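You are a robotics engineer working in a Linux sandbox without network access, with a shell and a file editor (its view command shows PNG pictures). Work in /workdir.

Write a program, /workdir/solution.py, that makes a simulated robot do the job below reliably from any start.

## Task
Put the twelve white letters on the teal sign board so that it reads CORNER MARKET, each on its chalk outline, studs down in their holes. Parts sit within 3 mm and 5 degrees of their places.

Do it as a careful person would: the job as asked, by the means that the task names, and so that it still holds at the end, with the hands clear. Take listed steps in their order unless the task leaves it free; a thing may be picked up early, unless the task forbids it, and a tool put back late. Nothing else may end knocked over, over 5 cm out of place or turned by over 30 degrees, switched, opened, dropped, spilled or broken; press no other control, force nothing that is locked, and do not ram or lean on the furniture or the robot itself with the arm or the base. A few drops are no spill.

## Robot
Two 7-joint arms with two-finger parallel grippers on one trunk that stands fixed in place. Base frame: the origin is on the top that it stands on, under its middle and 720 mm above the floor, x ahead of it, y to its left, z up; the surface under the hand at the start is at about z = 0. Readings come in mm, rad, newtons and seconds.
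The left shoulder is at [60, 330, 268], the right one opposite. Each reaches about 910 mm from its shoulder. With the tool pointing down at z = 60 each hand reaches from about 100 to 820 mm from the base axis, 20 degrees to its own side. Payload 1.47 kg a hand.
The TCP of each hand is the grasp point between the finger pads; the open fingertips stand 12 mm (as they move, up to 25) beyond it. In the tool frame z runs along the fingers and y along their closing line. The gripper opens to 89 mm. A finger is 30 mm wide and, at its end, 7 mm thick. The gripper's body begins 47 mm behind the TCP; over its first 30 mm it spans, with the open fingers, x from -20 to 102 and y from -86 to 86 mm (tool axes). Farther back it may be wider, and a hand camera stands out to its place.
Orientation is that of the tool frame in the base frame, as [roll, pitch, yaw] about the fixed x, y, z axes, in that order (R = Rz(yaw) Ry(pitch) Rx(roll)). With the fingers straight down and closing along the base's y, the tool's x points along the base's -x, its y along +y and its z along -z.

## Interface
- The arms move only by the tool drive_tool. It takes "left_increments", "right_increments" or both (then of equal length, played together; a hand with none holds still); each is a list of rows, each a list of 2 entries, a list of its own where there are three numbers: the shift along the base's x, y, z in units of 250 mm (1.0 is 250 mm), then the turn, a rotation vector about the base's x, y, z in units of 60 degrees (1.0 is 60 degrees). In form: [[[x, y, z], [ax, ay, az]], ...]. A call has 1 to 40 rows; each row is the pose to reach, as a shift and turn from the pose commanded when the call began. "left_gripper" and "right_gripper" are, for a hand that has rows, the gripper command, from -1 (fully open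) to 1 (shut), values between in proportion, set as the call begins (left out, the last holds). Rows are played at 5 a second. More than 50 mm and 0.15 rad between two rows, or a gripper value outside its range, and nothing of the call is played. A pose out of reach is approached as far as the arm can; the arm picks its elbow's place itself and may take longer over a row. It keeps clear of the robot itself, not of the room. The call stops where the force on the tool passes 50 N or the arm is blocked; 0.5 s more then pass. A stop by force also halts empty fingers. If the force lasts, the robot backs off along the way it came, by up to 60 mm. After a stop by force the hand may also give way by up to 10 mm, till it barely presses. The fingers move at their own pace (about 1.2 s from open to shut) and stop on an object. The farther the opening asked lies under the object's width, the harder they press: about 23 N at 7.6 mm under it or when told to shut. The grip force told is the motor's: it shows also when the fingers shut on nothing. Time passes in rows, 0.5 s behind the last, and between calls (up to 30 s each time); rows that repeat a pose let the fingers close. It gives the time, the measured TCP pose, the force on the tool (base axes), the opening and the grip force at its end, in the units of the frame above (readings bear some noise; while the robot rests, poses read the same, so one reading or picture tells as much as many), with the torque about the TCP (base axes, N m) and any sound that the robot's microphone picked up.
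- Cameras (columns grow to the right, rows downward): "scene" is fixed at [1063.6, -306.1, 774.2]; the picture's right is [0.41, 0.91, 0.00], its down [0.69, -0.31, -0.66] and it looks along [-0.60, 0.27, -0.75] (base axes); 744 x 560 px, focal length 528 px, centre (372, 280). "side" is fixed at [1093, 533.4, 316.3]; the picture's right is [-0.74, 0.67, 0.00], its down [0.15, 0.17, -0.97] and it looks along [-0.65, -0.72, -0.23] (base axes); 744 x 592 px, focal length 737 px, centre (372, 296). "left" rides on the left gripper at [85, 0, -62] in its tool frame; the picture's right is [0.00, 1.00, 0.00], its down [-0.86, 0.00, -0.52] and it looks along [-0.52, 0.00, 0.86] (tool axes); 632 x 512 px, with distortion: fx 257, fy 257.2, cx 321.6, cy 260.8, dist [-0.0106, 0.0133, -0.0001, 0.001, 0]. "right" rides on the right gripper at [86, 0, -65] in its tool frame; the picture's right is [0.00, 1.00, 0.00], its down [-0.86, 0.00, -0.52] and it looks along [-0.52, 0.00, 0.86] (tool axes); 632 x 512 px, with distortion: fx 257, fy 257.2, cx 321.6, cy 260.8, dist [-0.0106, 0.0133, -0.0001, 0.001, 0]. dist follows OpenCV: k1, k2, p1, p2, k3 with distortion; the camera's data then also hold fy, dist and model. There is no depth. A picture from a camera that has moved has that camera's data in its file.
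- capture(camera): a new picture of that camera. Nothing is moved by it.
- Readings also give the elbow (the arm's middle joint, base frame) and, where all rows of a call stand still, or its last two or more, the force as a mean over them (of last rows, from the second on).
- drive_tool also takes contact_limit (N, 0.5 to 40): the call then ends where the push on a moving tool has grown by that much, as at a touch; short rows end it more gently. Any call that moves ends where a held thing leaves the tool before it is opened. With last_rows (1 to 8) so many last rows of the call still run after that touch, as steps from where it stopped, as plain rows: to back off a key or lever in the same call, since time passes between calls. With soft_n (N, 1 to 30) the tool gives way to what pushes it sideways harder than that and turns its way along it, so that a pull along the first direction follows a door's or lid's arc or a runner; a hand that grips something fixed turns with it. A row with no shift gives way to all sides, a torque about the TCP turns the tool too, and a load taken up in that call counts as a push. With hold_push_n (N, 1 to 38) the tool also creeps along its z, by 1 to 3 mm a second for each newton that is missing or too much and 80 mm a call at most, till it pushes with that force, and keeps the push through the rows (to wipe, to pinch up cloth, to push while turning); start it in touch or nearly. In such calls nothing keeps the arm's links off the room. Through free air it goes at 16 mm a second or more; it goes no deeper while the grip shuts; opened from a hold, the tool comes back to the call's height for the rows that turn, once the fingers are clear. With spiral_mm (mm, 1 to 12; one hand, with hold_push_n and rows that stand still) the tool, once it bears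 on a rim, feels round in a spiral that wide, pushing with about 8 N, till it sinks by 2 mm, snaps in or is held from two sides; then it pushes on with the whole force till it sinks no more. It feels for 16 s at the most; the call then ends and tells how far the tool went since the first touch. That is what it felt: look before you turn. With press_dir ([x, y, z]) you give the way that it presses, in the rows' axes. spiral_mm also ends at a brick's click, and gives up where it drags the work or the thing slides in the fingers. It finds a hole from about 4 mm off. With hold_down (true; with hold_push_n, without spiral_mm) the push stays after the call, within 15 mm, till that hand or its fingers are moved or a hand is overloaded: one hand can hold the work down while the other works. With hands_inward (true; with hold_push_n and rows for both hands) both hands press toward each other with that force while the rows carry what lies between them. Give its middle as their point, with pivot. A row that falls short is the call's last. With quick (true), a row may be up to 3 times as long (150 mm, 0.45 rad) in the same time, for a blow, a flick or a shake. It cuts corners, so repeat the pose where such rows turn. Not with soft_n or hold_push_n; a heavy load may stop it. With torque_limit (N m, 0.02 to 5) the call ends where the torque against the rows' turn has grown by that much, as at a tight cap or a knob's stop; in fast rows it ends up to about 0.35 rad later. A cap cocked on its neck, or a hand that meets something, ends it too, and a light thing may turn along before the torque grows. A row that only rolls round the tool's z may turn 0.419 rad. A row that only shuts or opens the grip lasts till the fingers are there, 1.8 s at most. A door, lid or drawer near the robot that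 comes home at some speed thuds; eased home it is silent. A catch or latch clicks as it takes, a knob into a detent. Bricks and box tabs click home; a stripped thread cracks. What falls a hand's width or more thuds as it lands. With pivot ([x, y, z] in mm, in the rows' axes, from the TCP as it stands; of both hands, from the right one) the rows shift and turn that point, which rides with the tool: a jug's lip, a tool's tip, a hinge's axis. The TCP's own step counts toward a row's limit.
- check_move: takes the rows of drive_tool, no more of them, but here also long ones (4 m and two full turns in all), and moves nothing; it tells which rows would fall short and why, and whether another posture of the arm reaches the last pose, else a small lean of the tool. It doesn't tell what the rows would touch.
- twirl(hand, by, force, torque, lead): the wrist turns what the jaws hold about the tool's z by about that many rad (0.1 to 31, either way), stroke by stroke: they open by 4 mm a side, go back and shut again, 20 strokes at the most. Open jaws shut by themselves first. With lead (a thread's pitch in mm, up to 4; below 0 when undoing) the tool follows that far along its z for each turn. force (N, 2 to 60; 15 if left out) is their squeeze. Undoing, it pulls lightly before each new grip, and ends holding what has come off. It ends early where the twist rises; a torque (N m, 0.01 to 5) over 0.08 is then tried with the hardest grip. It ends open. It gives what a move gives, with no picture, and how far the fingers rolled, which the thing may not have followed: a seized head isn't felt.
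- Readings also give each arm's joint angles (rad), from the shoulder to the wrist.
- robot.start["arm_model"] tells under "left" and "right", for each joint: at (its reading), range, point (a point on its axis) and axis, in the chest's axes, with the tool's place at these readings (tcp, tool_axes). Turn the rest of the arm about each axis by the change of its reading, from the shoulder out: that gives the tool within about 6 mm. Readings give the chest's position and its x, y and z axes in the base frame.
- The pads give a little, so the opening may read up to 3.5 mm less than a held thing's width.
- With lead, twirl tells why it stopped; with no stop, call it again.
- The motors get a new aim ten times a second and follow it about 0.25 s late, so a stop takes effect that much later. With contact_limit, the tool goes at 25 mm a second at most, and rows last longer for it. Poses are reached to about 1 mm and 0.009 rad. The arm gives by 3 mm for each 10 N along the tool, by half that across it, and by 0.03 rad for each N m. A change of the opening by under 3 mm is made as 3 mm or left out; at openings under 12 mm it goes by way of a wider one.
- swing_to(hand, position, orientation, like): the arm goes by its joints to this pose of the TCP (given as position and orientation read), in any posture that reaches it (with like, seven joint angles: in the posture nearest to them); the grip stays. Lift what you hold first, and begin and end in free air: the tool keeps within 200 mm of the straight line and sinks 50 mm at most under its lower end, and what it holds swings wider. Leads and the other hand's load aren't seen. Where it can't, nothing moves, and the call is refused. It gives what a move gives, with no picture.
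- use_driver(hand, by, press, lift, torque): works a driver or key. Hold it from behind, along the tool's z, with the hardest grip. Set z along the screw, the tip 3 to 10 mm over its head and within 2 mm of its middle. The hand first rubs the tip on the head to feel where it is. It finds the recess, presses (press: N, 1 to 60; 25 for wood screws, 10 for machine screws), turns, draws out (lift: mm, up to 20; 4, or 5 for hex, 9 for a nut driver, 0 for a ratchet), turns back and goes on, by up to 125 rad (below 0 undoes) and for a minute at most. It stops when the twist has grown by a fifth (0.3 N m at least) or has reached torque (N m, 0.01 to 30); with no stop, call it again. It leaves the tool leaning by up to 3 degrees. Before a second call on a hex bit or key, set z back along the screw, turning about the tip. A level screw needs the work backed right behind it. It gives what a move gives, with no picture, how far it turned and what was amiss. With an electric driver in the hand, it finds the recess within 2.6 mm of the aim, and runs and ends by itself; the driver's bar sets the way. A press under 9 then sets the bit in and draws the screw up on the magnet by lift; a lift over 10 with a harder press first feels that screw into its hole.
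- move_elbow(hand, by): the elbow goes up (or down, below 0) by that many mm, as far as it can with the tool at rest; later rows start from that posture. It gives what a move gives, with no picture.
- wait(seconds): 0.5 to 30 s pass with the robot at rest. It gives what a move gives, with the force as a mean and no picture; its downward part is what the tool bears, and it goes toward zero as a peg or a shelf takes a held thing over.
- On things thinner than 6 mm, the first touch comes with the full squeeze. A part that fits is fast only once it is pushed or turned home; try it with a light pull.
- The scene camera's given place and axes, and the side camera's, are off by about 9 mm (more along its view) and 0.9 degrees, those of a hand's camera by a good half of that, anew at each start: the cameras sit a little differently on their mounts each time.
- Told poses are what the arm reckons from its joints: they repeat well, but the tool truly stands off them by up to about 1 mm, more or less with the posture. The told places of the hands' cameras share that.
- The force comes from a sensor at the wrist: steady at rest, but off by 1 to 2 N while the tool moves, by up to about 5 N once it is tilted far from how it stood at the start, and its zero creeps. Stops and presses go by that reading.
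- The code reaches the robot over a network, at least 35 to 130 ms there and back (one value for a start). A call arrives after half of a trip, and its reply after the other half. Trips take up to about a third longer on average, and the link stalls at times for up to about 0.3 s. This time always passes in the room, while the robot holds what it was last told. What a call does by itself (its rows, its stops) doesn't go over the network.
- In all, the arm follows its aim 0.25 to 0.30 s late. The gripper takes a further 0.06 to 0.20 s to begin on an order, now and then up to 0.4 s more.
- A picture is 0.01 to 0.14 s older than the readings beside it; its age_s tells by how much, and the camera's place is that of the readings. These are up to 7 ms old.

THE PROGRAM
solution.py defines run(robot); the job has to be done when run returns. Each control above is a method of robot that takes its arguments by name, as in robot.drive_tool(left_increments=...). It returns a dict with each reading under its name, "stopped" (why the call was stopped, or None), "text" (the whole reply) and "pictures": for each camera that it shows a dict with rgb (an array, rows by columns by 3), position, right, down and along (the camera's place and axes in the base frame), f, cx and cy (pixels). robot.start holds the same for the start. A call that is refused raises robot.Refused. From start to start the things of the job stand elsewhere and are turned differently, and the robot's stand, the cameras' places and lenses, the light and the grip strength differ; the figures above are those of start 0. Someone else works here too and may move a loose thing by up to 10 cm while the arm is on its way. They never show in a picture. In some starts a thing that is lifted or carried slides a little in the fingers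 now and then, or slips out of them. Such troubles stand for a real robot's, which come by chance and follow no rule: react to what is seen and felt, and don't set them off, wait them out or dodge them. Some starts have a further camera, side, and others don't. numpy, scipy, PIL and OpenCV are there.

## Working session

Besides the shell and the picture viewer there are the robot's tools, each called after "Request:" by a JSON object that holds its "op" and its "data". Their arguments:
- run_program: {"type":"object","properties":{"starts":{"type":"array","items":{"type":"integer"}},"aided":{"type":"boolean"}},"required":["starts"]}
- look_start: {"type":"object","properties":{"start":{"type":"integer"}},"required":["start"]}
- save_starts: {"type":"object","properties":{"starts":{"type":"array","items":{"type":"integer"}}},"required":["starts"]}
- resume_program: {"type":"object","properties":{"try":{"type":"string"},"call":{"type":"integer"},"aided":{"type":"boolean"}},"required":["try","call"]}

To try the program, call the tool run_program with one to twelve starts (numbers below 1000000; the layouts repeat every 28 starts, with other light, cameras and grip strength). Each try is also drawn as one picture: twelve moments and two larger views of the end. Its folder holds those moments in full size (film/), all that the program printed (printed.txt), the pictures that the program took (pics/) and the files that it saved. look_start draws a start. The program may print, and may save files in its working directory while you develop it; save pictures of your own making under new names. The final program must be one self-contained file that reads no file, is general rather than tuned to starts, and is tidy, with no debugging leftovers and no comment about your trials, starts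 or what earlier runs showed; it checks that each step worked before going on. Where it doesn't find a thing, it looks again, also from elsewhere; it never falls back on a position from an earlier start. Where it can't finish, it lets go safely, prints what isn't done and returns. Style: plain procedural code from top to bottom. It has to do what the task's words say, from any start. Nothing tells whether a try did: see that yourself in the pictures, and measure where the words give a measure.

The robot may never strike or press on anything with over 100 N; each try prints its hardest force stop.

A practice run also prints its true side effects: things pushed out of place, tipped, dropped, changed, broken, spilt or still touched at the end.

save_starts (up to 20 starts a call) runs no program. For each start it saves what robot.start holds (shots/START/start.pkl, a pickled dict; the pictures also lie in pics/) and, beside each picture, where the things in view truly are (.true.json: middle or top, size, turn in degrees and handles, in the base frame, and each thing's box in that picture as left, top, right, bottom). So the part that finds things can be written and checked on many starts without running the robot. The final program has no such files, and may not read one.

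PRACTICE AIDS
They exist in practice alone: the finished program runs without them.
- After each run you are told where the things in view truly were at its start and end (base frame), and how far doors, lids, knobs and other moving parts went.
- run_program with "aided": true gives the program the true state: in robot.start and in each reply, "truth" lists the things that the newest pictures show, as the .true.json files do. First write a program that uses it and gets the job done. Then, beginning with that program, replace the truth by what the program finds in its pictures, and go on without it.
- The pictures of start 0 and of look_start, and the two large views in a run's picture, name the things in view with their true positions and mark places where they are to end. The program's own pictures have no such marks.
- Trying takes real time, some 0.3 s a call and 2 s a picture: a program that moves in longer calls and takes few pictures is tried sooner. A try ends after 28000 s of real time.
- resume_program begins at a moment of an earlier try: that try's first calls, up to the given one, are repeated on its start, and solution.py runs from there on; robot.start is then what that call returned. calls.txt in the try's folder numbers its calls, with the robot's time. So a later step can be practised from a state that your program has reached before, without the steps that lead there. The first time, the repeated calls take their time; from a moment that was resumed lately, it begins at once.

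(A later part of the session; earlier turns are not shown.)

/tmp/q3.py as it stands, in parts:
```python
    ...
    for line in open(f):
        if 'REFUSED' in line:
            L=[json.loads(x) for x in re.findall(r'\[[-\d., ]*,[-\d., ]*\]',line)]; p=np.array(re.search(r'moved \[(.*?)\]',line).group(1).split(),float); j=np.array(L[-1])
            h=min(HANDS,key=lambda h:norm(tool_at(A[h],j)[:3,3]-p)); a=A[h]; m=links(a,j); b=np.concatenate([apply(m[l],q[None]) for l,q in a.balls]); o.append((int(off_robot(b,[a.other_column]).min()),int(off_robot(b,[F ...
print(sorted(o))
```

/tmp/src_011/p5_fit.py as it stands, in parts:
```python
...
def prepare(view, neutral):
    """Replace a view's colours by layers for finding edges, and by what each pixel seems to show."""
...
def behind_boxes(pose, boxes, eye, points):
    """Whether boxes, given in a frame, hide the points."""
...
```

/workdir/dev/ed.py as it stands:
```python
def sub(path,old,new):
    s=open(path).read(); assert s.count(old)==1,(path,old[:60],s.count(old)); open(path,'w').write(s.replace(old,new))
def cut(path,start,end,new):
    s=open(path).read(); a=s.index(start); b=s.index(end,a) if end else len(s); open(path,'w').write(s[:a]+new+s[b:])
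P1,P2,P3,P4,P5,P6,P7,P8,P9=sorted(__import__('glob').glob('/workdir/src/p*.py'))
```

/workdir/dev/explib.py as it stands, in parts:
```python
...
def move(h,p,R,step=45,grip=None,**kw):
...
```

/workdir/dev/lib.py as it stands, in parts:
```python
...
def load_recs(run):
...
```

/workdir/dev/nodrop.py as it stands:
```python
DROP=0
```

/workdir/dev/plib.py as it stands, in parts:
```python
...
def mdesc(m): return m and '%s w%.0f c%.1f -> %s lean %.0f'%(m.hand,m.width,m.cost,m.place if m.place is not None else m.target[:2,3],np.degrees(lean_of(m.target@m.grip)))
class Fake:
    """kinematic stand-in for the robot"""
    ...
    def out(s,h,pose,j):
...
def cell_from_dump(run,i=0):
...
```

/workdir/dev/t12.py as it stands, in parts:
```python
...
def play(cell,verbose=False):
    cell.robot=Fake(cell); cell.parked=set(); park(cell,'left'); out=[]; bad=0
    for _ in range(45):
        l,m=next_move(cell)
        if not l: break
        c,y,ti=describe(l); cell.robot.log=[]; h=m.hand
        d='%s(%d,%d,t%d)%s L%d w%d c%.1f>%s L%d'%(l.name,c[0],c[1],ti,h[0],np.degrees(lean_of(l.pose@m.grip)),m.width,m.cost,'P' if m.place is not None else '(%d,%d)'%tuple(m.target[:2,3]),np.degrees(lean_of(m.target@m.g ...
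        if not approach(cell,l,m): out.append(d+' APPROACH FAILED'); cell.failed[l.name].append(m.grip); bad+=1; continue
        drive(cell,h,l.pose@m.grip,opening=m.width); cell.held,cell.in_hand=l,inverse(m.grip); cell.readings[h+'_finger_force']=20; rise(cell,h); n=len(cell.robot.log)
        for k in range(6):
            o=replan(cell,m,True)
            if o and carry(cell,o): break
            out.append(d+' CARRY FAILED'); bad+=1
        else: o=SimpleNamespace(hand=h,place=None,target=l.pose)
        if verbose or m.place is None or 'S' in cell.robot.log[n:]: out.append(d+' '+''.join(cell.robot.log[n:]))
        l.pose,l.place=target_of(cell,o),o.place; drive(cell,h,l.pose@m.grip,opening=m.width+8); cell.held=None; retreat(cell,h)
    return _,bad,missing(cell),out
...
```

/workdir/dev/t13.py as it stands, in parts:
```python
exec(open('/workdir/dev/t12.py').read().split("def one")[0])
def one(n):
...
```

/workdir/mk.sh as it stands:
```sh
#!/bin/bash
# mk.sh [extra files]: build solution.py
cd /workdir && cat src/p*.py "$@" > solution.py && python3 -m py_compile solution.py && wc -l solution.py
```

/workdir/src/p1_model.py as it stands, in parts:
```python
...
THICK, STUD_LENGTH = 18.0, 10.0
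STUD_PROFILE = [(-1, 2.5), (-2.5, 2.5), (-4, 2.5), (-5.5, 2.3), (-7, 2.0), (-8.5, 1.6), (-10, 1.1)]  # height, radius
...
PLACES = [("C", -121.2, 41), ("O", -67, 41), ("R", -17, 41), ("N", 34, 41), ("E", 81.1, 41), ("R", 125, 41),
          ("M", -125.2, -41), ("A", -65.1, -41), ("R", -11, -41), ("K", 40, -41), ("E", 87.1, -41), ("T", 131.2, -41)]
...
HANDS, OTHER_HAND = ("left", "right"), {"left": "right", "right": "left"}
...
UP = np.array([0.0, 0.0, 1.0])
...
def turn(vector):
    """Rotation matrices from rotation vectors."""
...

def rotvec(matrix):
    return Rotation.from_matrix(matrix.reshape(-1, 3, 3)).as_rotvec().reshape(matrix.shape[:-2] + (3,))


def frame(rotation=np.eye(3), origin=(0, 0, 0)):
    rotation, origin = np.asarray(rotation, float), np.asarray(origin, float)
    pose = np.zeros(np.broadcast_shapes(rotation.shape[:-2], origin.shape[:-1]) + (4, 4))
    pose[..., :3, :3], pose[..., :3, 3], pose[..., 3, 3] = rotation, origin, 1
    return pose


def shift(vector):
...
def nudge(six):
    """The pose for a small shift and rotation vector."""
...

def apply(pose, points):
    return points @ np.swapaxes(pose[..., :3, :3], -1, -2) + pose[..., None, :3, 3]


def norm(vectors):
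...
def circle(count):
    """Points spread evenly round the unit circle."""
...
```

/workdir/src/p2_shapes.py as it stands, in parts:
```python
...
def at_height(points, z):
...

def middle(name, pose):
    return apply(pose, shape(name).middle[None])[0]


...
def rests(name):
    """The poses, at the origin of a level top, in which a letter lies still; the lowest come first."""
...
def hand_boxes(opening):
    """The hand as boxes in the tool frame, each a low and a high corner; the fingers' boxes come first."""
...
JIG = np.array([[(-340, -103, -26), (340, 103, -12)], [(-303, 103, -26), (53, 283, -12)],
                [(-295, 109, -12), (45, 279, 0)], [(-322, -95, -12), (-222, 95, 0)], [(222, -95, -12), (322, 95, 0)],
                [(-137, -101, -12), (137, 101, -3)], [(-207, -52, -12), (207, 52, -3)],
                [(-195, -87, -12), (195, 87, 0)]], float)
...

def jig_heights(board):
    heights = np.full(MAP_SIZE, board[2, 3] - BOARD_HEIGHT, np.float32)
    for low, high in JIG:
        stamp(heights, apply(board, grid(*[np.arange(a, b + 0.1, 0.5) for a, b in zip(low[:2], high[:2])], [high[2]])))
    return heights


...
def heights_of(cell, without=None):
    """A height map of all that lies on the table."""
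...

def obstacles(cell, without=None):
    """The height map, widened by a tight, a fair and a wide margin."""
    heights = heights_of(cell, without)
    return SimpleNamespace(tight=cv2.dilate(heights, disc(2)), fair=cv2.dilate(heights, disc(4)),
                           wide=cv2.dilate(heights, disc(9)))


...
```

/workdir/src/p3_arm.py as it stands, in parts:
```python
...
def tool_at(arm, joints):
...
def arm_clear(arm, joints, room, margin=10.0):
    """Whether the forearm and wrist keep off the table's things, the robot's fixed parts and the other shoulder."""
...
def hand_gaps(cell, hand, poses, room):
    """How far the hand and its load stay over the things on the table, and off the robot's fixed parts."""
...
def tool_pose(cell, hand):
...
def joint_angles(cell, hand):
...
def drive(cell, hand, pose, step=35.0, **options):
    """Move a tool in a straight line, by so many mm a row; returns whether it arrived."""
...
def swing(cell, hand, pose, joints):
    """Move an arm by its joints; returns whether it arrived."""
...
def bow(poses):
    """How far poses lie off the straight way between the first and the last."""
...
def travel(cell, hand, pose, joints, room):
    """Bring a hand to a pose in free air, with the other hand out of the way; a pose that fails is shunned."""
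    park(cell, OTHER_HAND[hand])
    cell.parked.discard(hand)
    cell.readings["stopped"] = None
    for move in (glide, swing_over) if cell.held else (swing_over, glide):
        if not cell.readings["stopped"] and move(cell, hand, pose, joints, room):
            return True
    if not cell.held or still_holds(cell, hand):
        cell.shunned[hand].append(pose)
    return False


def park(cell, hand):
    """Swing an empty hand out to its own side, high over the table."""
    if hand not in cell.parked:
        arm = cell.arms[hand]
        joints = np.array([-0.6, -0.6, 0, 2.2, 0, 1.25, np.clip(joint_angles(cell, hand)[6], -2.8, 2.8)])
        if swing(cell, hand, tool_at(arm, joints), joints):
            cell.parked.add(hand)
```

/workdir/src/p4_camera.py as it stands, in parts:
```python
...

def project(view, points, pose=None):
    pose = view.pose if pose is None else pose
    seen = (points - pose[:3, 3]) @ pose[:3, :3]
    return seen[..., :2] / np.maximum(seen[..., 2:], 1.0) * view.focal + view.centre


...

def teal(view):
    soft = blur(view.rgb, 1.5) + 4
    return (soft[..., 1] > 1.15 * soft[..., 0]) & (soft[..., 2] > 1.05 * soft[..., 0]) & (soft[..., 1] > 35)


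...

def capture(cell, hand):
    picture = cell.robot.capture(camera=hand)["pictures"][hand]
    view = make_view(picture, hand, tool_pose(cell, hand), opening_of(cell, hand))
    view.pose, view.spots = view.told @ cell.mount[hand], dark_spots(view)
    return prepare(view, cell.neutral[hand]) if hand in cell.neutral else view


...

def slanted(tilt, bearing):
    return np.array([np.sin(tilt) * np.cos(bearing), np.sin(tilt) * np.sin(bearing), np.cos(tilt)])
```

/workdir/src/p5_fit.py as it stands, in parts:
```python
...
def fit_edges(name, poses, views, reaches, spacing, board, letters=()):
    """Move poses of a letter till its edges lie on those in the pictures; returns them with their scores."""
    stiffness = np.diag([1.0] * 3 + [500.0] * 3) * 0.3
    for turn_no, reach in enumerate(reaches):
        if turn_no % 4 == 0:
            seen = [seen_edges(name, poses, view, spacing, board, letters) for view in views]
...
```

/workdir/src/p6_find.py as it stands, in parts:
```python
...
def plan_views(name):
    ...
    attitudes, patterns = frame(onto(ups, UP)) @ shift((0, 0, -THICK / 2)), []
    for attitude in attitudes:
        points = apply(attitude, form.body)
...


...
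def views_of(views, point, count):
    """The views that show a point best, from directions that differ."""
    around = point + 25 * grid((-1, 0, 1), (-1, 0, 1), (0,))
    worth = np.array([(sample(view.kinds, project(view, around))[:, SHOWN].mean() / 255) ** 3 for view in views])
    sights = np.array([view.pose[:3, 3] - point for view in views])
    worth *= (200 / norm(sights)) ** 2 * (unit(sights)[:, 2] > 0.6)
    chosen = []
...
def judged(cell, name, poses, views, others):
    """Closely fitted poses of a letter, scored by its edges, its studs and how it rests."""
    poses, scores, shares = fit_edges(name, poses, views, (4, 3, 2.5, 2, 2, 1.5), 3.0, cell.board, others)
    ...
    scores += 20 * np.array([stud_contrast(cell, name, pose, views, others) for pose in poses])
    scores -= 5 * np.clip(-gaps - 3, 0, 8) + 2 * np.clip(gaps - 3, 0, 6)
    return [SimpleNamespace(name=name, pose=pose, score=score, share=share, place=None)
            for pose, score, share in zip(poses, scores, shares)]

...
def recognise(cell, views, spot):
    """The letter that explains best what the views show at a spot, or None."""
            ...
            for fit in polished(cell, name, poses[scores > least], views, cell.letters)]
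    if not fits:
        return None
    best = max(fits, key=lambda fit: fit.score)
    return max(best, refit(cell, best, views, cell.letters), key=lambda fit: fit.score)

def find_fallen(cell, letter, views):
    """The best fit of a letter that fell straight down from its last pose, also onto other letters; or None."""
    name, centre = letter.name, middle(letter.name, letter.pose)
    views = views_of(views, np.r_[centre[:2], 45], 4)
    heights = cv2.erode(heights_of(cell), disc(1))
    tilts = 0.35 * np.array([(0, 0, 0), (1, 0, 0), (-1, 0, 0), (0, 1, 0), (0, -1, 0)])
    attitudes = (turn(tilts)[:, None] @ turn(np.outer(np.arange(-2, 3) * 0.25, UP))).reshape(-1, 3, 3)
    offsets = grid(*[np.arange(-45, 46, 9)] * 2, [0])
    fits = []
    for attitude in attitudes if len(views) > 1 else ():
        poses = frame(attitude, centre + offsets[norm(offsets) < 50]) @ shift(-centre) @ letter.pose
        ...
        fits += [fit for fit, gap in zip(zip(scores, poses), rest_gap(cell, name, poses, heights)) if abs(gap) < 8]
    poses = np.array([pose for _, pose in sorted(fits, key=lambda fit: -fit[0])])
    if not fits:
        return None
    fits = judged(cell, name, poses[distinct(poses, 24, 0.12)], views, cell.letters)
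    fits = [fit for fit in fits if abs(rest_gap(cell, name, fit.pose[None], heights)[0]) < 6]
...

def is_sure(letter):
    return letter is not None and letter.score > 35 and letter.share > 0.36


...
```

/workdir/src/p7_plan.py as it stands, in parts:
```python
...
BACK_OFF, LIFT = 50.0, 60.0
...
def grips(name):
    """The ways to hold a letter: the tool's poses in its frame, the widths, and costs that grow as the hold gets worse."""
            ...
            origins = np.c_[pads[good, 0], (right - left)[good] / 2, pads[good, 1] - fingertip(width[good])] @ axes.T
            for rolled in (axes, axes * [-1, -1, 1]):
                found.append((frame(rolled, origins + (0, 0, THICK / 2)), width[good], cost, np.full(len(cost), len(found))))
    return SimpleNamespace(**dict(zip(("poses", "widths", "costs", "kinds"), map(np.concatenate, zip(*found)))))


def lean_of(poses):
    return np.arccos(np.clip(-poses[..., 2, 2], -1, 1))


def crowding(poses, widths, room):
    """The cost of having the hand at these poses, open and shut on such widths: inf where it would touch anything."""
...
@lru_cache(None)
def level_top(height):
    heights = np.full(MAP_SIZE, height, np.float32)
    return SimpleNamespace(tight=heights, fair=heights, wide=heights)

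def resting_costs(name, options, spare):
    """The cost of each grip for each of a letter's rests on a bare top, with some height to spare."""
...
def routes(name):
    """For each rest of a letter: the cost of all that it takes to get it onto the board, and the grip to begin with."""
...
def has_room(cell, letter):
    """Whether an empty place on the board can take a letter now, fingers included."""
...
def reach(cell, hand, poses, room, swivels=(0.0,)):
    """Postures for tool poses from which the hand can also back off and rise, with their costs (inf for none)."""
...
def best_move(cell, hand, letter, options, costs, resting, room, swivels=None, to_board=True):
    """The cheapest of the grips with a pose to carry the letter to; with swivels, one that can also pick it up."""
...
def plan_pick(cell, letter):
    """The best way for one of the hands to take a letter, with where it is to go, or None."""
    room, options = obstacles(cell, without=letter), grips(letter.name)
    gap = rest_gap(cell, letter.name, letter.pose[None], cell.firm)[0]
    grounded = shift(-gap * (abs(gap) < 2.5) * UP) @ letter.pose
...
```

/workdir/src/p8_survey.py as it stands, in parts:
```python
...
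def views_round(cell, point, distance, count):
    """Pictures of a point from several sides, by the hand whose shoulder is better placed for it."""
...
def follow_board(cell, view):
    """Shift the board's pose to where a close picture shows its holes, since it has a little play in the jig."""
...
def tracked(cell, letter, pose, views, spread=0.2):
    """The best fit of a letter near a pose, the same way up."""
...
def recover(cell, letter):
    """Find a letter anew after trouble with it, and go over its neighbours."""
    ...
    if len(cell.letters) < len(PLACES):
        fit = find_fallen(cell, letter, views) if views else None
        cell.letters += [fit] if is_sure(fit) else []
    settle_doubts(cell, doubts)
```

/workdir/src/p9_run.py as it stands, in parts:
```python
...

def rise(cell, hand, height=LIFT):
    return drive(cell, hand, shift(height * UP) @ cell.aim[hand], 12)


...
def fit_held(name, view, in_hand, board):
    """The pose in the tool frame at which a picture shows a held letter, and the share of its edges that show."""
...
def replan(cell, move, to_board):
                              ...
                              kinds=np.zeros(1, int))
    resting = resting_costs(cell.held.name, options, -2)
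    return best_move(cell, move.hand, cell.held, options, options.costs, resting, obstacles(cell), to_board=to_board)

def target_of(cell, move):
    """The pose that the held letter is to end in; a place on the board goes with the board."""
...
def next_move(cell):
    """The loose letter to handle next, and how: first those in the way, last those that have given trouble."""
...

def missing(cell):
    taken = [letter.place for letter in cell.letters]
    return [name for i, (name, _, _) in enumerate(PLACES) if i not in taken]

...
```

```bash
cd /workdir && for s in 8 10 15 17; do echo == $s; grep -v "lower \|drift\|held True\|press 8\|FORCED\|PUT BACK holds False\|joints differ\|swing_over NONE\|swing_over SHORT" runs/014_start$s/log.txt | cut -c1-210 | grep -B4 -A3 "take FAILED" | head -20; done; grep -h "slack" runs/014*/log.txt | head
```

```text
== 8
[108 633|1027]   track K 1 [-0.3 -0.2 -0.4] [-0.2  0.4  0.1] 198/0.79
[111 654|1066]   track K 1 [0.  0.2 0.2] [ 0.  -0.3  0.3] 164/0.71
[111 654|1066] TAKE E(544,237,15 y3 t90) lean 30 left w56 c5.9 -> [556.7 241.7] lean 41
[112 662|1074]   track E 1 [ 0.9 -0.4  0.3] [-2.2 -0.1  0.6] -75/0.06
[112 662|1074]   take FAILED
[112 662|1074] RECOVER E(544,237,15 y3 t90)
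[116 672|1086] rescan [548.6 236.9] 110 n 12 gone [] new ['E(576,302,16 y23 t90)120/0.60'] doubts []
[116 672|1086]   recovered n 12 truth [([318.0, 77.0, 30.0], -180.0, 0), ([577.0, 301.0, 16.0], 168.0, 90)]
== 10
[56 309|532] rescan [323.   -4.2] 110 n 12 gone [] new ['A(433,63,65 y-63 t138)47/0.68'] doubts [[308, 24], [290, 9]]
[56 309|532]   recovered n 12 truth [([302.0, -195.0, 13.0], 36.0, 22), ([308.0, 22.0, 40.0], -48.0, 180)]
[56 309|533] TAKE A(433,63,65 y-63 t138) lean 63 left w18 c15.1 -> [550.1 228.9] lean 48
[57 318|541]   track A 1 [-2.6 -1.1 -0.5] [ 6.2 -5.2  4.5] 13/0.18
[57 318|541]   take FAILED
[57 318|541] RECOVER A(433,63,65 y-63 t138)
[61 332|555] rescan [431.9  63.4] 110 n 12 gone [] new ['E(307,22,42 y-48 t179)158/0.59'] doubts []
[61 332|555]   recovered n 12 truth [([470.0, 77.0, 30.0], -180.0, 0)]
--
[65 359|591]   track E 1 [-0.4  0.8 -0.7] [0.2 0.3 0.4] 150/0.60
[65 359|597] TAKE R(129,174,17 y28 t3) lean 3 right w40 c1.4 -> 5 lean 0
[65 372|606]   REFUSED swing_to it found no way there; nothing moved [129. 175.  92.] now [0.39, -0.16, 0.02, 2.15, 0.02, 0.98, 1.55] to [1.43, 0.29, -0.0, 2.1, 0.05, 0.71, 2.48]
[66 377|611]   track R 1 [ 1.4 -0.1 -2.9] [-2.3 -1.7  0.4] 140/0.69
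[66 381|613]   take FAILED
[66 381|613] RECOVER R(130,174,14 y28 t0)
[70 395|628] rescan [127.7 173.6] 110 n 12 gone [] new ['R(130,174,13 y28 t1)139/0.69'] doubts []
[70 395|628]   recovered n 12 truth [([377.0, -278.0, 16.0], 137.0, 26), ([772.0, 22.0, 13.0], -80.0, 22), ([131.0, 174.0, 14.0], 28.0, 0)]
== 15
[138 856|1389]   approach FAILED
[138 856|1390] TAKE K(328,165,28 y-163 t90) lean 45 left w44 c7.5 -> [364.5 241.7] lean 37
[138 860|1393]   REFUSED swing_to it found no way there; nothing moved [313. 218.  97.] now [0.26, -0.08, 0.28, 2.33, 0.1, 0.98, -1.94] to [0.07, -0.51, -0.1, 3.06, 1.21, 0.76, -2.29]
[139 864|1398]   track K 1 [-1.   4.7 -2.3] [ 0.8 -3.2 23.2] -29/0.16
[139 864|1398]   take FAILED
[139 864|1398] RECOVER K(328,165,28 y-163 t90)
[143 873|1410] rescan [330.8 171.1] 110 n 12 gone [] new ['K(331,187,29 y-113 t90)97/0.44'] doubts []
[143 873|1410]   recovered n 12 truth [([330.0, 186.0, 28.0], -113.0, 90)]
== 17
[135 794|1285] rescan [480.9  29.5] 110 n 12 gone [] new ['C(492,73,43 y-29 t34)38/0.42'] doubts [[353, 52], [463, 74], [512, 9], [388, 28], [440, 54]]
[135 794|1285]   recovered n 12 truth [([491.0, 72.0, 41.0], -7.0, 31)]
[135 794|1286] TAKE C(492,73,43 y-29 t34) lean 15 left w56 c5.4 -> [541.1 242. ] lean 12
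[136 807|1295]   track C 1 [-2.8  0.2 -3.3] [-9.6  1.5 12.7] 99/0.59
[136 807|1295]   take FAILED
[136 807|1295] RECOVER C(492,73,43 y-29 t34)
[140 816|1311] rescan [487.5  73.4] 110 n 12 gone [] new ['C(492,72,42 y158 t34)46/0.44'] doubts [[464, 83], [418, -35], [354, 67], [387, 32], [522, -15]]
[140 816|1311]   recovered n 12 truth [([526.0, -6.0, 30.0], -180.0, 0)]
[140 816|1312] TAKE C(492,72,42 y158 t34) lean 11 left w56 c5.8 -> [541.3 238.7] lean 10
[141 826|1320]   track C 1 [-1.3  0.1 -1.9] [-7.   1.2  9.3] 106/0.62
[141 826|1320]   take FAILED
[141 826|1320] RECOVER C(492,72,42 y158 t34)
[145 835|1334] rescan [490.3  71.6] 110 n 12 gone [] new ['O(490,72,41 y-6 t30)125/0.68'] doubts [[419, -35], [390, 30], [521, -14], [367, 62]]
[145 835|1334]   recovered n 12 truth [([526.0, -6.0, 30.0], -180.0, 0)]
[35 161|307]   slack 17.3 1.5 -> 0.0 21.1
[93 557|980]   slack 8.5 1.3 -> 0.0 22.0
```

```bash
cd /workdir && export OPENBLAS_NUM_THREADS=1 && sed -i "s/if 'REFUSED' in line:/if 'REFUSED' in line and 'moved [' in line:/; s/o.append((int(off_robot(b,\[a.other_column\]).min()),int(off_robot(b,\[FIXED_PARTS\[2\]\]).min())))/o.append((int(off_robot(b,[a.other_column]).min()),int(off_robot(b,[FIXED_PARTS[2]]).min()),float(j[3])))/" /tmp/q3.py && python3 /tmp/q3.py; grep -n "" runs/014_start15/log.txt | grep -B16 "TAKE K(328,165,28 y-163 t90) lean 45" | cut -c1-330
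```

```text
[(61, 165, 1.78), (65, 149, 1.87), (77, 188, 1.81), (77, 188, 1.81), (79, 172, 1.73), (86, 185, 1.79), (94, 154, 2.0), (94, 154, 2.0), (98, 169, 1.98), (107, 152, 2.06), (109, 171, 1.99), (109, 175, 1.97), (111, 175, 2.0), (111, 175, 2.0), (111, 208, 0.73), (111, 208, 0.73), (111, 208, 0.75), (112, 208, 0.73), (112, 209, 0.77), (116, 161, 2.07), (116, 161, 2.07), (118, 157, 2.1), (118, 169, 2.04), (129, 141, 2.14), (137, 98, 2.11), (622, 354, 3.06)]
177:[133 818|1320]    lower [-0. -0.] h -0.2 err [0.3 0.4 0. ]
178:[134 820|1322]   track E 1 [ 0.5  0.1 -0.2] [-0.4 -0.2  0.1] 134/0.58
179:[134 820|1323] TAKE E(429,232,16 y114 t90) lean 60 left w56 c4.1 -> 4 lean 30
180:[135 828|1330]   track E 1 [-0.1  0.  -0.5] [ 0.4  0.1 -0.1] 126/0.58
181:[136 835|1338]   held True [ 0.4 -0.5  0.3] [0.3 0.  0.2] 0.85 w 56.1
182:[136 842|1346]    glide joints differ [-0.6 -0.   0.6  0.   0.1 -0.  -0.1]
183:[137 842|1347]    drift [0.3 0.6]
184:[137 842|1347]   held True [-0.3  0.7  0.5] [-0.2  2.9 -0.2] 0.87 w 56.1
185:[137 848|1359]    lower [0. 0.] h 0.8 err [-0.3 -0.5  0.2]
186:[137 850|1377]    press 8 h 0.7 err [-0.3 -0.4  0.2] F [0.2 1.4 7.9]
187:[138 853|1387]   track E 1 [-0.3 -0.5  0.4] [ 0.1 -0.3  0.1] 200/0.77
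188:[138 853|1387] TAKE R(266,-223,12 y149 t21) lean 21 left w56 c0.8 -> 5 lean 0
189:[138 853|1387]   REFUSED swing_to it found no way there; nothing moved [ 243. -225.   82.] now [0.45, -0.07, 0.71, 2.61, -1.02, 0.58, -1.1] to [1.34, 0.52, 0.03, 1.81, -0.53, 0.81, -1.92]
190:[138 853|1387]   swing_over NONE left [ 243.5 -225.4   81.7] lean 21 from [0.45, -0.07, 0.71, 2.61, -1.02, 0.58, -1.1] to [1.34, 0.52, 0.03, 1.81, -0.53, 0.81, -1.92]
191:[138 856|1389]   glide SHORT left [ 243.5 -225.4   81.7] lean 21 from [0.45, -0.07, 0.71, 2.61, -1.02, 0.58, -1.1] to [1.34, 0.52, 0.03, 1.81, -0.53, 0.81, -1.92] off [ 6.8 39.8  2. ] [-3.  -0.   6.1] [0.66, 0.54, 0.74, 1.95, -0.95, 0.93, -1.57]
192:[138 856|1389]   approach FAILED
193:[138 856|1390] TAKE K(328,165,28 y-163 t90) lean 45 left w44 c7.5 -> [364.5 241.7] lean 37
```

```bash
cd /workdir && grep -n "K(\|E(4" runs/014_start15/log.txt | cut -c1-200 | tail -16; grep -c . runs/014_start15/calls.txt; grep -i "moved\|someone" runs/014_start15/calls.txt | head -3 | cut -c1-200
```

```text
4:[29 92|185] rescan [405.2  36. ] inf n 12 gone [] new ['R(473,-313,14 y-102 t180)147/0.70', 'R(691,185,15 y95 t1)95/0.58', 'E(762,40,19 y27 t30)96/0.61', 'R(128,-72,23 y41 t33)93/0.59', 'O(161,168,1
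100:[85 503|910] TAKE K(389,-291,14 y-172 t17) lean 18 right w56 c2.9 -> 9 lean 30
105:[87 529|939] RECOVER K(366,62,89 y180 t1)
106:[91 539|953] rescan [370.6  62.1] 110 n 12 gone [] new ['K(370,90,47 y116 t156)153/0.64'] doubts []
108:[91 539|953] TAKE K(370,90,47 y116 t156) lean 21 right w56 c11.7 -> [400.2 241.4] lean 45
114:[93 559|981] RECOVER K(401,191,85 y116 t110)
115:[97 572|999] rescan [397.9 191.7] 110 n 12 gone [] new ['K(328,165,28 y-163 t90)94/0.48'] doubts [[351, 84]]
179:[134 820|1323] TAKE E(429,232,16 y114 t90) lean 60 left w56 c4.1 -> 4 lean 30
193:[138 856|1390] TAKE K(328,165,28 y-163 t90) lean 45 left w44 c7.5 -> [364.5 241.7] lean 37
198:[139 864|1398] RECOVER K(328,165,28 y-163 t90)
199:[143 873|1410] rescan [330.8 171.1] 110 n 12 gone [] new ['K(331,187,29 y-113 t90)97/0.44'] doubts []
209:[147 901|1480] TAKE K(331,187,29 y-113 t90) lean 35 left w37 c8.2 -> [372.3 238.5] lean 59
215:[151 926|1513] TAKE K(371,237,14 y-1 t17) lean 17 left w56 c1.0 -> 9 lean 0
222:[155 956|1550] TAKE K(367,239,14 y149 t17) lean 17 left w56 c1.0 -> 9 lean 0
229:[159 977|1578] TAKE K(361,239,14 y149 t18) lean 18 left w56 c1.0 -> 9 lean 0
612
```

```bash
cd /workdir && sed -n '114,117p;160,178p;209,236p' runs/014_start15/log.txt | cut -c1-170
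```

```text
[93 559|981] RECOVER K(401,191,85 y116 t110)
[97 572|999] rescan [397.9 191.7] 110 n 12 gone [] new ['K(328,165,28 y-163 t90)94/0.48'] doubts [[351, 84]]
[97 572|999]   recovered n 12 truth [([328.0, 165.0, 28.0], -163.0, 90)]
[97 572|999] TAKE R(691,185,15 y95 t1) lean 1 left w56 c0.8 -> 5 lean 0
[124 746|1239] TAKE R(266,-223,12 y149 t21) lean 21 left w56 c1.6 -> 5 lean 0
[124 755|1246]   REFUSED swing_to it found no way there; nothing moved [ 243. -225.   82.] now [0.3, -0.04, 0.07, 2.01, -0.26, 1.02, 1.51] to [1.34, 0.52, 0.03, 1.81, -0.
[124 755|1246]   swing_over SHORT left [ 243.5 -225.4   81.7] lean 21 from [-0.61, -0.6, 0.0, 2.2, 0.0, 1.25, 1.81] to [1.34, 0.52, 0.03, 1.81, -0.53, 0.81, 1.22] off [29
[124 762|1251]   glide SHORT left [ 243.5 -225.4   81.7] lean 21 from [0.3, -0.04, 0.07, 2.01, -0.26, 1.02, 1.51] to [1.34, 0.52, 0.03, 1.81, -0.53, 0.81, 1.22] off [18.9
[124 762|1251]   approach FAILED
[124 762|1252] TAKE E(566,236,13 y178 t21) lean 21 left w56 c0.7 -> 4 lean 0
[125 766|1256]   track E 1 [ 0.1 -0.1  0.2] [-0.2 -0.5 -0. ] 87/0.59
[126 774|1264]   held True [-2.1  0.1  0.4] [-0.2 -0.4 -0.1] 0.82 w 56.1
[126 778|1269]   FORCED DROP 4
[126 782|1274]   PUT BACK holds False 0.0 22.3
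[126 783|1275] RECOVER E(341,13,101 y-180 t1)
[130 793|1288] rescan [343.3  12.7] 110 n 12 gone [] new ['E(361,149,33 y90 t97)105/0.57'] doubts []
[130 793|1288]   recovered n 12 truth [([318.0, 77.0, 30.0], 180.0, 0), ([360.0, 150.0, 31.0], 90.0, 97)]
[130 793|1288] TAKE E(361,149,33 y90 t97) lean 38 left w56 c10.3 -> [420.  237.1] lean 0
[131 801|1294]   track E 1 [ 0.1  0.3 -0.7] [ 0.3 -0.3  0.8] 97/0.58
[132 808|1308]   held True [-0.2  0.1  0.9] [0.5 1.  0.2] 0.76 w 56.1
[133 812|1314]   held True [ 0.7  0.2 -0.2] [ 0.1 -0.5  0. ] 0.77 w 56.1
[133 818|1320]    lower [-0. -0.] h -0.2 err [0.3 0.4 0. ]
[134 820|1322]   track E 1 [ 0.5  0.1 -0.2] [-0.4 -0.2  0.1] 134/0.58
[147 901|1480] TAKE K(331,187,29 y-113 t90) lean 35 left w37 c8.2 -> [372.3 238.5] lean 59
[148 906|1485]   track K 1 [ 0.7 -0.4 -0.8] [-0.1  0.4 -0.3] 74/0.45
[149 912|1492]   held True [-0.4 -0.7 -1. ] [ 1.6 -0.3  0.1] 0.79 w 37.1
[150 918|1502]   held True [ 1.1 -0.4 -0. ] [-0.6  0.4 -0.6] 0.90 w 37.1
[150 924|1510]    lower [-0. -0.] h -0.6 err [ 0.2 -0.1  0.3]
[151 926|1513]   track K 1 [ 0.2 -0.4 -0.4] [-0.3  0.1  0.2] 181/0.75
[151 926|1513] TAKE K(371,237,14 y-1 t17) lean 17 left w56 c1.0 -> 9 lean 0
[152 934|1520]   track K 1 [-0.6  0.5 -0.3] [0.1 0.4 0. ] 185/0.78
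[153 941|1527]   held True [ 0.2  0.3 -0.6] [0.4 0.7 0.3] 0.87 w 56.1
[153 941|1527]   replan left w56 c4.7 -> [365.8 238.8] lean 17
[154 948|1539]   held True [-1.  -0.4 -0.5] [ 0.1 -0.  -0. ] 0.85 w 56.1
[154 954|1546]    lower [-0. -0.] h 0.2 err [-0.5  0.1 -0.1]
[155 956|1550]   track K 1 [ 0.5 -0.4 -0.5] [-0.3 -0.5  0.2] 167/0.75
[155 956|1550] TAKE K(367,239,14 y149 t17) lean 17 left w56 c1.0 -> 9 lean 0
[156 961|1555]   track K 1 [-0.6  0.6  0.2] [ 0.2  0.6 -0. ] 100/0.59
[157 968|1563]   held True [-0.2  0.2  0. ] [0.3 0.2 0.1] 0.83 w 56.1
[157 968|1563]   replan left w56 c4.6 -> [359.8 238.8] lean 18
[158 970|1566]   held True [0.4 0.1 0.2] [-0.2 -0.1 -0.1] 0.83 w 56.1
[158 975|1573]    lower [-0. -0.] h -0.4 err [-0.2 -0.2  0. ]
[159 977|1577]   track K 1 [-0.2  0.1 -0.4] [-0.1  0.2  0.5] 104/0.61
[159 977|1578] TAKE K(361,239,14 y149 t18) lean 18 left w56 c1.0 -> 9 lean 0
[160 979|1580]   track K 1 [-0.1  0.1  0.3] [ 0.1 -0.2 -0. ] 104/0.61
[161 986|1588]   held True [ 0.3 -0.2  0.1] [0.2 0.1 0.1] 0.83 w 56.1
[162 989|1593]    drift [-0.   0.6]
[162 989|1593]   held True [ 0.3  0.2 -0.1] [-0.3 -0.1 -0.2] 0.87 w 56.1
[162 995|1610]    lower [0. 0.] h -0.1 err [-0.1 -0.1 -0. ]
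[163 997|1615]   track K 1 [ 0.2 -0.   0.2] [ 0.1  0.3 -0.2] 221/0.85
[171 1016|1635]   track R 3 [ 0.7 -0.5  0.2] [-0.5  0.7 -0.2] 145/0.73
```

```bash
cd /workdir && export OPENBLAS_NUM_THREADS=1 && cat > /tmp/e4.py <<'E'
exec(open('/workdir/dev/ed.py').read())
sub(P2,'''def obstacles(cell, without=None):
    """The height map, widened by a tight, a fair and a wide margin."""
    heights = heights_of(cell, without)''','''def obstacles(cell, without=None, slack=0):
    """The height map, lowered by some slack and widened by a tight, a fair and a wide margin."""
    heights = heights_of(cell, without) - slack''')
sub(P9,'''    resting = resting_costs(cell.held.name, options, -2)
    return best_move(cell, move.hand, cell.held, options, options.costs, resting, obstacles(cell), to_board=to_board)''','''    resting, room = resting_costs(cell.held.name, options, -2), obstacles(cell, slack=2)
    return best_move(cell, move.hand, cell.held, options, options.costs, resting, room, to_board=to_board)''')
sub(P6,'''    """Closely fitted poses of a letter, scored by its edges, its studs and how it rests."""''','''    """Closely fitted poses of a letter, scored by its edges, its studs, how it rests and whether it is one too many."""''')
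sub(P6,'''    scores -= 5 * np.clip(-gaps - 3, 0, 8) + 2 * np.clip(gaps - 3, 0, 6)
''','''    scores -= 5 * np.clip(-gaps - 3, 0, 8) + 2 * np.clip(gaps - 3, 0, 6)
    scores -= 25 * (sum(other.name == name for other in others) >= sum(place[0] == name for place in PLACES))
''')
E
python3 /tmp/e4.py; grep -h "replan" runs/014*/log.txt | grep -c "\-> \["; grep -h -B2 "replan" runs/014*/log.txt | grep -B2 "replan.*-> \[" | grep "held\|replan" | cut -c1-120 | head -30
```

```text
5
[114 699|1049]   held True [-0.7 -0.1 -0.1] [ 0.5 -0.2  0.1] 0.83 w 56.1
[114 699|1049]   replan right w56 c5.1 -> [ 250.3 -166.3] lean 14
[102 565|982]   held True [-0.8 -0.5  0.5] [-0.3 -0.7  0. ] 0.90 w 56.0
[102 565|982]   replan right w56 c5.3 -> [ 254.3 -159.4] lean 15
[153 941|1527]   held True [ 0.2  0.3 -0.6] [0.4 0.7 0.3] 0.87 w 56.1
[153 941|1527]   replan left w56 c4.7 -> [365.8 238.8] lean 17
[157 968|1563]   held True [-0.2  0.2  0. ] [0.3 0.2 0.1] 0.83 w 56.1
[157 968|1563]   replan left w56 c4.6 -> [359.8 238.8] lean 18
[119 705|1159]   held True [-0.5 -0.4  0. ] [ 0.1 -0.3  0.4] 0.86 w 56.0
[119 705|1160]   replan left w56 c4.7 -> [415.1 241.2] lean 13
```

```bash
cd /workdir && export OPENBLAS_NUM_THREADS=1 && cat > /tmp/q4.py <<'E'
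exec(open('/workdir/dev/plib.py').read())
cell=cell_from_dump('014_start18'); rng=np.random.default_rng(0)
for i,(n,x,y) in enumerate(PLACES):
    cell.letters=[SimpleNamespace(name=a,pose=cell.board@shift((u,v,0)),place=k) for k,(a,u,v) in enumerate(PLACES) if k!=i]
    rest=max(rests(n),key=lambda p:p[2,2]); l=SimpleNamespace(name=n,pose=frame(turn(rng.uniform(0,6.3)*UP),(420,238,0))@rest,place=None); cell.letters.append(l); cell.held=None
    m=plan_pick(cell,l); cell.held=l; out=[]
    for slack in (0,2):
        room=obstacles(cell,slack=slack); g=np.array([m.grip@nudge(np.r_[rng.normal(0,.6,3),rng.normal(0,.01,3)]) for _ in range(40)])
        out.append(np.isinf(crowding(cell.board@m.target@g,np.full(40,m.width),room)).mean() if m.place is not None else -1)
    print(n,mdesc(m),out,m.grip[:3,3])
E
python3 /tmp/q4.py
```

```text
C left w56 c0.8 -> 0 lean 0 [np.float64(0.5), np.float64(0.0)] [ 4.5  -0.   23.69]
O left w56 c0.8 -> 1 lean 0 [np.float64(0.625), np.float64(0.0)] [-0.    0.   23.67]
R left w56 c0.7 -> 2 lean 0 [np.float64(0.0), np.float64(0.0)] [-4.5   0.   27.11]
N right w56 c1.0 -> 3 lean 0 [np.float64(0.0), np.float64(0.0)] [-0.    0.   27.11]
E right w56 c1.2 -> 4 lean 0 [np.float64(0.0), np.float64(0.0)] [-0.    0.   27.11]
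R left w56 c0.7 -> 5 lean 0 [np.float64(0.0), np.float64(0.0)] [-4.5   0.   27.11]
M left w56 c0.7 -> 6 lean 0 [np.float64(0.575), np.float64(0.0)] [-0.    0.   23.61]
A left w56 c0.8 -> 7 lean 0 [np.float64(0.575), np.float64(0.0)] [-0.    0.   23.61]
R left w56 c0.7 -> 8 lean 0 [np.float64(0.0), np.float64(0.0)] [-4.5   0.   27.11]
K right w56 c1.3 -> 9 lean 0 [np.float64(0.675), np.float64(0.0)] [-0.    0.   23.61]
E right w56 c1.1 -> 10 lean 0 [np.float64(0.0), np.float64(0.0)] [-0.    0.   27.11]
T left w56 c0.8 -> 11 lean 0 [np.float64(0.625), np.float64(0.0)] [-4.5   0.   23.61]
```

```bash
cd /workdir && export OPENBLAS_NUM_THREADS=1 && ./mk.sh && awk 'length>120 {print FILENAME": "FNR": "$0}' src/*.py; python3 -m pyflakes solution.py 2>&1 | head; python3 - <<'E'
import re,ast
s=open('/workdir/solution.py').read(); t=ast.parse(s)
names=[n.name for n in t.body if isinstance(n,ast.FunctionDef)]+[x.id for n in t.body if isinstance(n,ast.Assign) for tg in n.targets for x in ast.walk(tg) if isinstance(x,ast.Name)]
print([n for n in names if len(re.findall(r'\b'+n+r'\b',s))<2])
print([n.name for n in t.body if isinstance(n,ast.FunctionDef) and not ast.get_docstring(n)])
E
```

```text
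1741 solution.py
src/p2_shapes.py: 36:     pins = np.concatenate([at_height((studs[:, None] + radius * circle(8)).reshape(-1, 2), z) for z, radius in STUD_PROFILE])
src/p5_fit.py: 69:     covered = behind_boxes(view.tool, hand_boxes(view.opening)[:11], eye, points) | behind_boxes(board, JIG, eye, points)
src/p5_fit.py: 128:     offset = offsets[2:-2] + step * np.clip((right - left) / np.maximum(4 * peak - 2 * left - 2 * right, 1e-6), -0.5, 0.5)
src/p5_fit.py: 156:     return poses, member @ (support - 0.35 * sure) * spacing / len(views), member @ (support * sure) / (member @ sure + 1)
src/p7_plan.py: 28:     """The ways to hold a letter: the tool's poses in its frame, the widths, and costs that grow as the hold gets worse."""
src/p7_plan.py: 49:                 found.append((frame(rolled, origins + (0, 0, THICK / 2)), width[good], cost, np.full(len(cost), len(found))))
src/p7_plan.py: 63:         checks = (blades[::11], room.tight, 1.8, 0), (rest, room.wide, 6, 14), (blades, room.tight, 1.8, 0), (blades, room.fair, -99, 3)
src/p7_plan.py: 156:     costs += np.min([reach(cell, taker, poses @ options.poses[first], room)[1] + 0.5 * (taker != hand) for taker in HANDS], 0)
src/p7_plan.py: 179:         totals[direct] += reach(cell, hand, np.array([goals[i][1] for i in goal[direct]]) @ options.poses[grip[direct]], room)[1]
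src/p7_plan.py: 201:         moves = [best_move(cell, hand, letter, options, costs, routes(letter.name).resting, room, swivels) for hand in HANDS]
src/p9_run.py: 100:     middles = [middle(cell.held.name, pose) for pose in (tool_pose(cell, move.hand) @ cell.in_hand, target_of(cell, move))]
python3.13: No module named pyflakes
[]
['rotvec', 'frame', 'shift', 'inverse', 'apply', 'norm', 'unit', 'at_height', 'middle', 'height_at', 'jig_heights', 'disc', 'tool_at', 'tool_pose', 'joint_angles', 'opening_of', 'set_opening', 'project', 'rays', 'blur', 'teal', 'capture', 'slanted', 'is_sure', 'lean_of', 'level_top', 'others_than', 'rise', 'missing', 'run']
```

```bash
cd /workdir && export OPENBLAS_NUM_THREADS=1 && cp -r src /tmp/src_before_tidy && cat > /tmp/e5.py <<'E'
exec(open('/workdir/dev/ed.py').read())
sub(P1,'''def frame(rotation=np.eye(3), origin=(0, 0, 0)):
''','''def frame(rotation=np.eye(3), origin=(0, 0, 0)):
    """Poses from rotation matrices and origins."""
''')
sub(P1,'''def rotvec(matrix):
''','''def rotvec(matrix):
    """Rotation vectors from rotation matrices."""
''')
sub(P1,'''def apply(pose, points):
''','''def apply(pose, points):
    """Points given in a pose's frame, in the frame round it."""
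''')
sub(P2,'''    pins = np.concatenate([at_height((studs[:, None] + radius * circle(8)).reshape(-1, 2), z) for z, radius in STUD_PROFILE])
''','''    pins = np.concatenate([at_height(stud + radius * circle(8), z) for z, radius in STUD_PROFILE for stud in studs])
''')
sub(P2,'''def middle(name, pose):
''','''def middle(name, pose):
    """The middle of a letter's body at a pose."""
''')
sub(P2,'''def jig_heights(board):
''','''def jig_heights(board):
    """A height map of the bare table with the jig and the board on it."""
''')
sub(P4,'''def project(view, points, pose=None):
''','''def project(view, points, pose=None):
    """The pixel positions of points in a view."""
''')
sub(P4,'''def teal(view):
''','''def teal(view):
    """The pixels that have the board's colour."""
''')
sub(P4,'''def capture(cell, hand):
''','''def capture(cell, hand):
    """A view from a hand's camera, corrected by what is known of that camera so far."""
''')
sub(P4,'''def slanted(tilt, bearing):
''','''def slanted(tilt, bearing):
    """The direction that leans from the vertical toward a bearing."""
''')
sub(P5,'''    covered = behind_boxes(view.tool, hand_boxes(view.opening)[:11], eye, points) | behind_boxes(board, JIG, eye, points)
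''','''    covered = behind_boxes(view.tool, hand_boxes(view.opening)[:11], eye, points)
    covered |= behind_boxes(board, JIG, eye, points)
''')
sub(P5,'''    offset = offsets[2:-2] + step * np.clip((right - left) / np.maximum(4 * peak - 2 * left - 2 * right, 1e-6), -0.5, 0.5)
''','''    bend = np.maximum(4 * peak - 2 * left - 2 * right, 1e-6)
    offset = offsets[2:-2] + step * np.clip((right - left) / bend, -0.5, 0.5)
''')
sub(P5,'''    return poses, member @ (support - 0.35 * sure) * spacing / len(views), member @ (support * sure) / (member @ sure + 1)
''','''    scores = member @ (support - 0.35 * sure) * spacing / len(views)
    return poses, scores, member @ (support * sure) / (member @ sure + 1)
''')
sub(P5,'''"""Move poses of a letter till its edges lie on those in the pictures; returns them with their scores."""''','''"""Move poses of a letter onto the pictures' edges; returns them, their scores and the shares of edges found."""''')
sub(P6,'''def is_sure(letter):
''','''def is_sure(letter):
    """Whether a fit is good enough to act on."""
''')
sub(P6,'''    views = views_of(views, np.r_[centre[:2], 45], 4)
    heights''','''    views = views_of(views, np.r_[centre[:2], 45], 4)
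    if len(views) < 2:
        return None
    heights''')
sub(P6,'''    for attitude in attitudes if len(views) > 1 else ():''','''    for attitude in attitudes:''')
sub(P6,'''    poses = np.array([pose for _, pose in sorted(fits, key=lambda fit: -fit[0])])
    if not fits:
        return None
''','''    if not fits:
        return None
    poses = np.array([pose for _, pose in sorted(fits, key=lambda fit: -fit[0])])
''')
sub(P6,'''    """The views that show a point best, from directions that differ."""
''','''    """The views that show a point best, from directions that differ."""
    if not views:
        return []
''')
sub(P8,'''        fit = find_fallen(cell, letter, views) if views else None
''','''        fit = find_fallen(cell, letter, views)
''')
sub(P7,'''    """The ways to hold a letter: the tool's poses in its frame, the widths, and costs that grow as the hold gets worse."""''','''    """The ways to hold a letter: the tool's poses in its frame, the widths, and costs that grow for a worse hold."""''')
sub(P7,'''            for rolled in (axes, axes * [-1, -1, 1]):
                found.append((frame(rolled, origins + (0, 0, THICK / 2)), width[good], cost, np.full(len(cost), len(found))))
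''','''            for rolled in (axes, axes * [-1, -1, 1]):
                kind = np.full(len(cost), len(found))
                found.append((frame(rolled, origins + (0, 0, THICK / 2)), width[good], cost, kind))
''')
sub(P7,'''def lean_of(poses):
''','''def lean_of(poses):
    """How far the fingers lean from pointing straight down."""
''')
sub(P7,'''        checks = (blades[::11], room.tight, 1.8, 0), (rest, room.wide, 6, 14), (blades, room.tight, 1.8, 0), (blades, room.fair, -99, 3)
''','''        checks = [(blades[::11], room.tight, 1.8, 0), (rest, room.wide, 6, 14),
                  (blades, room.tight, 1.8, 0), (blades, room.fair, -np.inf, 3)]
''')
sub(P7,'''def level_top(height):
''','''def level_top(height):
    """Obstacles that are nothing but a level top."""
''')
sub(P7,'''    costs += np.min([reach(cell, taker, poses @ options.poses[first], room)[1] + 0.5 * (taker != hand) for taker in HANDS], 0)
''','''    retakes = poses @ options.poses[first]
    costs += np.minimum(reach(cell, hand, retakes, room)[1], reach(cell, OTHER_HAND[hand], retakes, room)[1] + 0.5)
''')
sub(P7,'''        totals[direct] += reach(cell, hand, np.array([goals[i][1] for i in goal[direct]]) @ options.poses[grip[direct]], room)[1]
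''','''        ends = np.array([goals[i][1] for i in goal[direct]]) @ options.poses[grip[direct]]
        totals[direct] += reach(cell, hand, ends, room)[1]
''')
sub(P7,'''        moves = [best_move(cell, hand, letter, options, costs, routes(letter.name).resting, room, swivels) for hand in HANDS]
''','''        moves = [best_move(cell, hand, letter, options, costs, resting, room, swivels) for hand in HANDS]
''')
sub(P7,'''    room, options = obstacles(cell, without=letter), grips(letter.name)
    gap =''','''    room, options, resting = obstacles(cell, without=letter), grips(letter.name), routes(letter.name).resting
    gap =''')
sub(P9,'''    middles = [middle(cell.held.name, pose) for pose in (tool_pose(cell, move.hand) @ cell.in_hand, target_of(cell, move))]
    return middles[0][2] - middles[1][2]
''','''    name, pose = cell.held.name, tool_pose(cell, move.hand) @ cell.in_hand
    return middle(name, pose)[2] - middle(name, target_of(cell, move))[2]
''')
sub(P9,'''def missing(cell):
''','''def missing(cell):
    """The letters of the places that are still empty."""
''')
sub(P9,'''def rise(cell, hand, height=LIFT):
    return drive(''','''def rise(cell, hand, height=LIFT):
    """Lift a hand straight up."""
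    drive(''')
cut(P3,'def park(cell, hand):',None,'''def park(cell, hand, room):
    """Swing an empty hand out to its own side, high over the table."""
    if hand not in cell.parked:
        joints = np.array([-0.6, -0.6, 0, 2.2, 0, 1.25, np.clip(joint_angles(cell, hand)[6], -2.8, 2.8)])
        pose = tool_at(cell.arms[hand], joints)
        if swing_over(cell, hand, pose, joints, room) or swing(cell, hand, pose, joints):
            cell.parked.add(hand)
''')
sub(P3,'    park(cell, OTHER_HAND[hand])','    park(cell, OTHER_HAND[hand], room)')
sub(P9,'        park(cell, hand)','        park(cell, hand, obstacles(cell))')
sub('/workdir/dev/t12.py',"park(cell,'left')","park(cell,'left',obstacles(cell))")
E
python3 /tmp/e5.py && ./mk.sh && awk 'length>120 {print FILENAME": "FNR": "$0}' src/*.py; rm -f /tmp/grips.pkl; python3 -c "exec(open('dev/plib.py').read())"; cat > /tmp/q5.py <<'E'
exec(open('/workdir/dev/t12.py').read().split("def one")[0])
import collections
C=collections.Counter(); _park=park
def park(cell,hand,room):
    if hand in cell.parked: return
    n=len(cell.robot.log); j0=joint_angles(cell,hand); global swing_over; so=swing_over; res=[]
    def so2(*a): res.append(so(*a)); return res[-1]
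    swing_over=so2; _park(cell,hand,room); swing_over=so
    a=cell.arms[hand]; J=np.linspace(j0,joint_angles(cell,hand),40); P=tool_at(a,J); g=hand_gaps(cell,hand,P,room)
    C[(res[0],len(cell.robot.log)-n)]+=1
    if not res[0] or len(cell.robot.log)-n>1: print(hand,res,j0,'gap0',g[0],'min',g.min(0),'bow',norm(bow(P)).max().round(),arm_clear(a,J,room,0).all())
for r in ('014_start6','013_start25','013_start4','014_start17'): print(play(cell_from_dump(r))[:3])
print(C)
E
python3 /tmp/q5.py
```

```text
1765 solution.py
(17, 0, [])
(19, 0, [])
(17, 0, [])
(15, 0, [])
Counter({(np.True_, 1): 20})
```

```bash
cd /workdir && export OPENBLAS_NUM_THREADS=1 && cat > /tmp/q6.py <<'E'
exec(open('/workdir/dev/t12.py').read().split("def one")[0])
cell=cell_from_dump('014_start6'); cell.robot=Fake(cell); cell.shunned={h:[np.eye(4)] for h in HANDS}
l=[l for l in cell.letters if l.pose[2,2]<0][0]
te=cell.to_edge; cell.to_edge=te*0
print('no spots',plan_pick(cell,l)); cell.to_edge=te
cl=cell.clutter; cell.clutter=cl*0+200; print('no grips',plan_pick(cell,l),has_room(cell,l),next_move(cell)); cell.clutter=cl
l.pose=shift((900,0,0))@l.pose; print('far',plan_pick(cell,l))
cell.mount={h:np.eye(4) for h in HANDS}
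print(views_round(cell,np.array([1500.,0,20]),200,3)); recover(cell,l); print(len(cell.letters))
D,R=load_recs('014_start6'); v=prepare(R[3],0.05); v.spots=np.zeros((0,2)); follow_board(cell,v)
l=cell.letters[0]; f=tracked(cell,l,shift((0,900,0))@l.pose,[v]); print(f.score,f.share,is_sure(f))
f=tracked(cell,l,shift((0,0,900))@l.pose,[v]); print(f.score,f.share,is_sure(f))
print(fit_held('R',v,shift((0,0,-400)),cell.board)[1])
print(recognise(cell,[v,prepare(R[4],0.05),prepare(R[5],0.05)],np.array([500.,300])))
E
python3 /tmp/q6.py
```

```text
no spots None
no grips None False (None, None)
far None
[]
11
-12.0 0.0 False
-12.0 0.0 False
0.0
None
```

```bash
cd /workdir && ./mk.sh dev/trace.py dev/nodrop.py
```

```text
1926 solution.py
```

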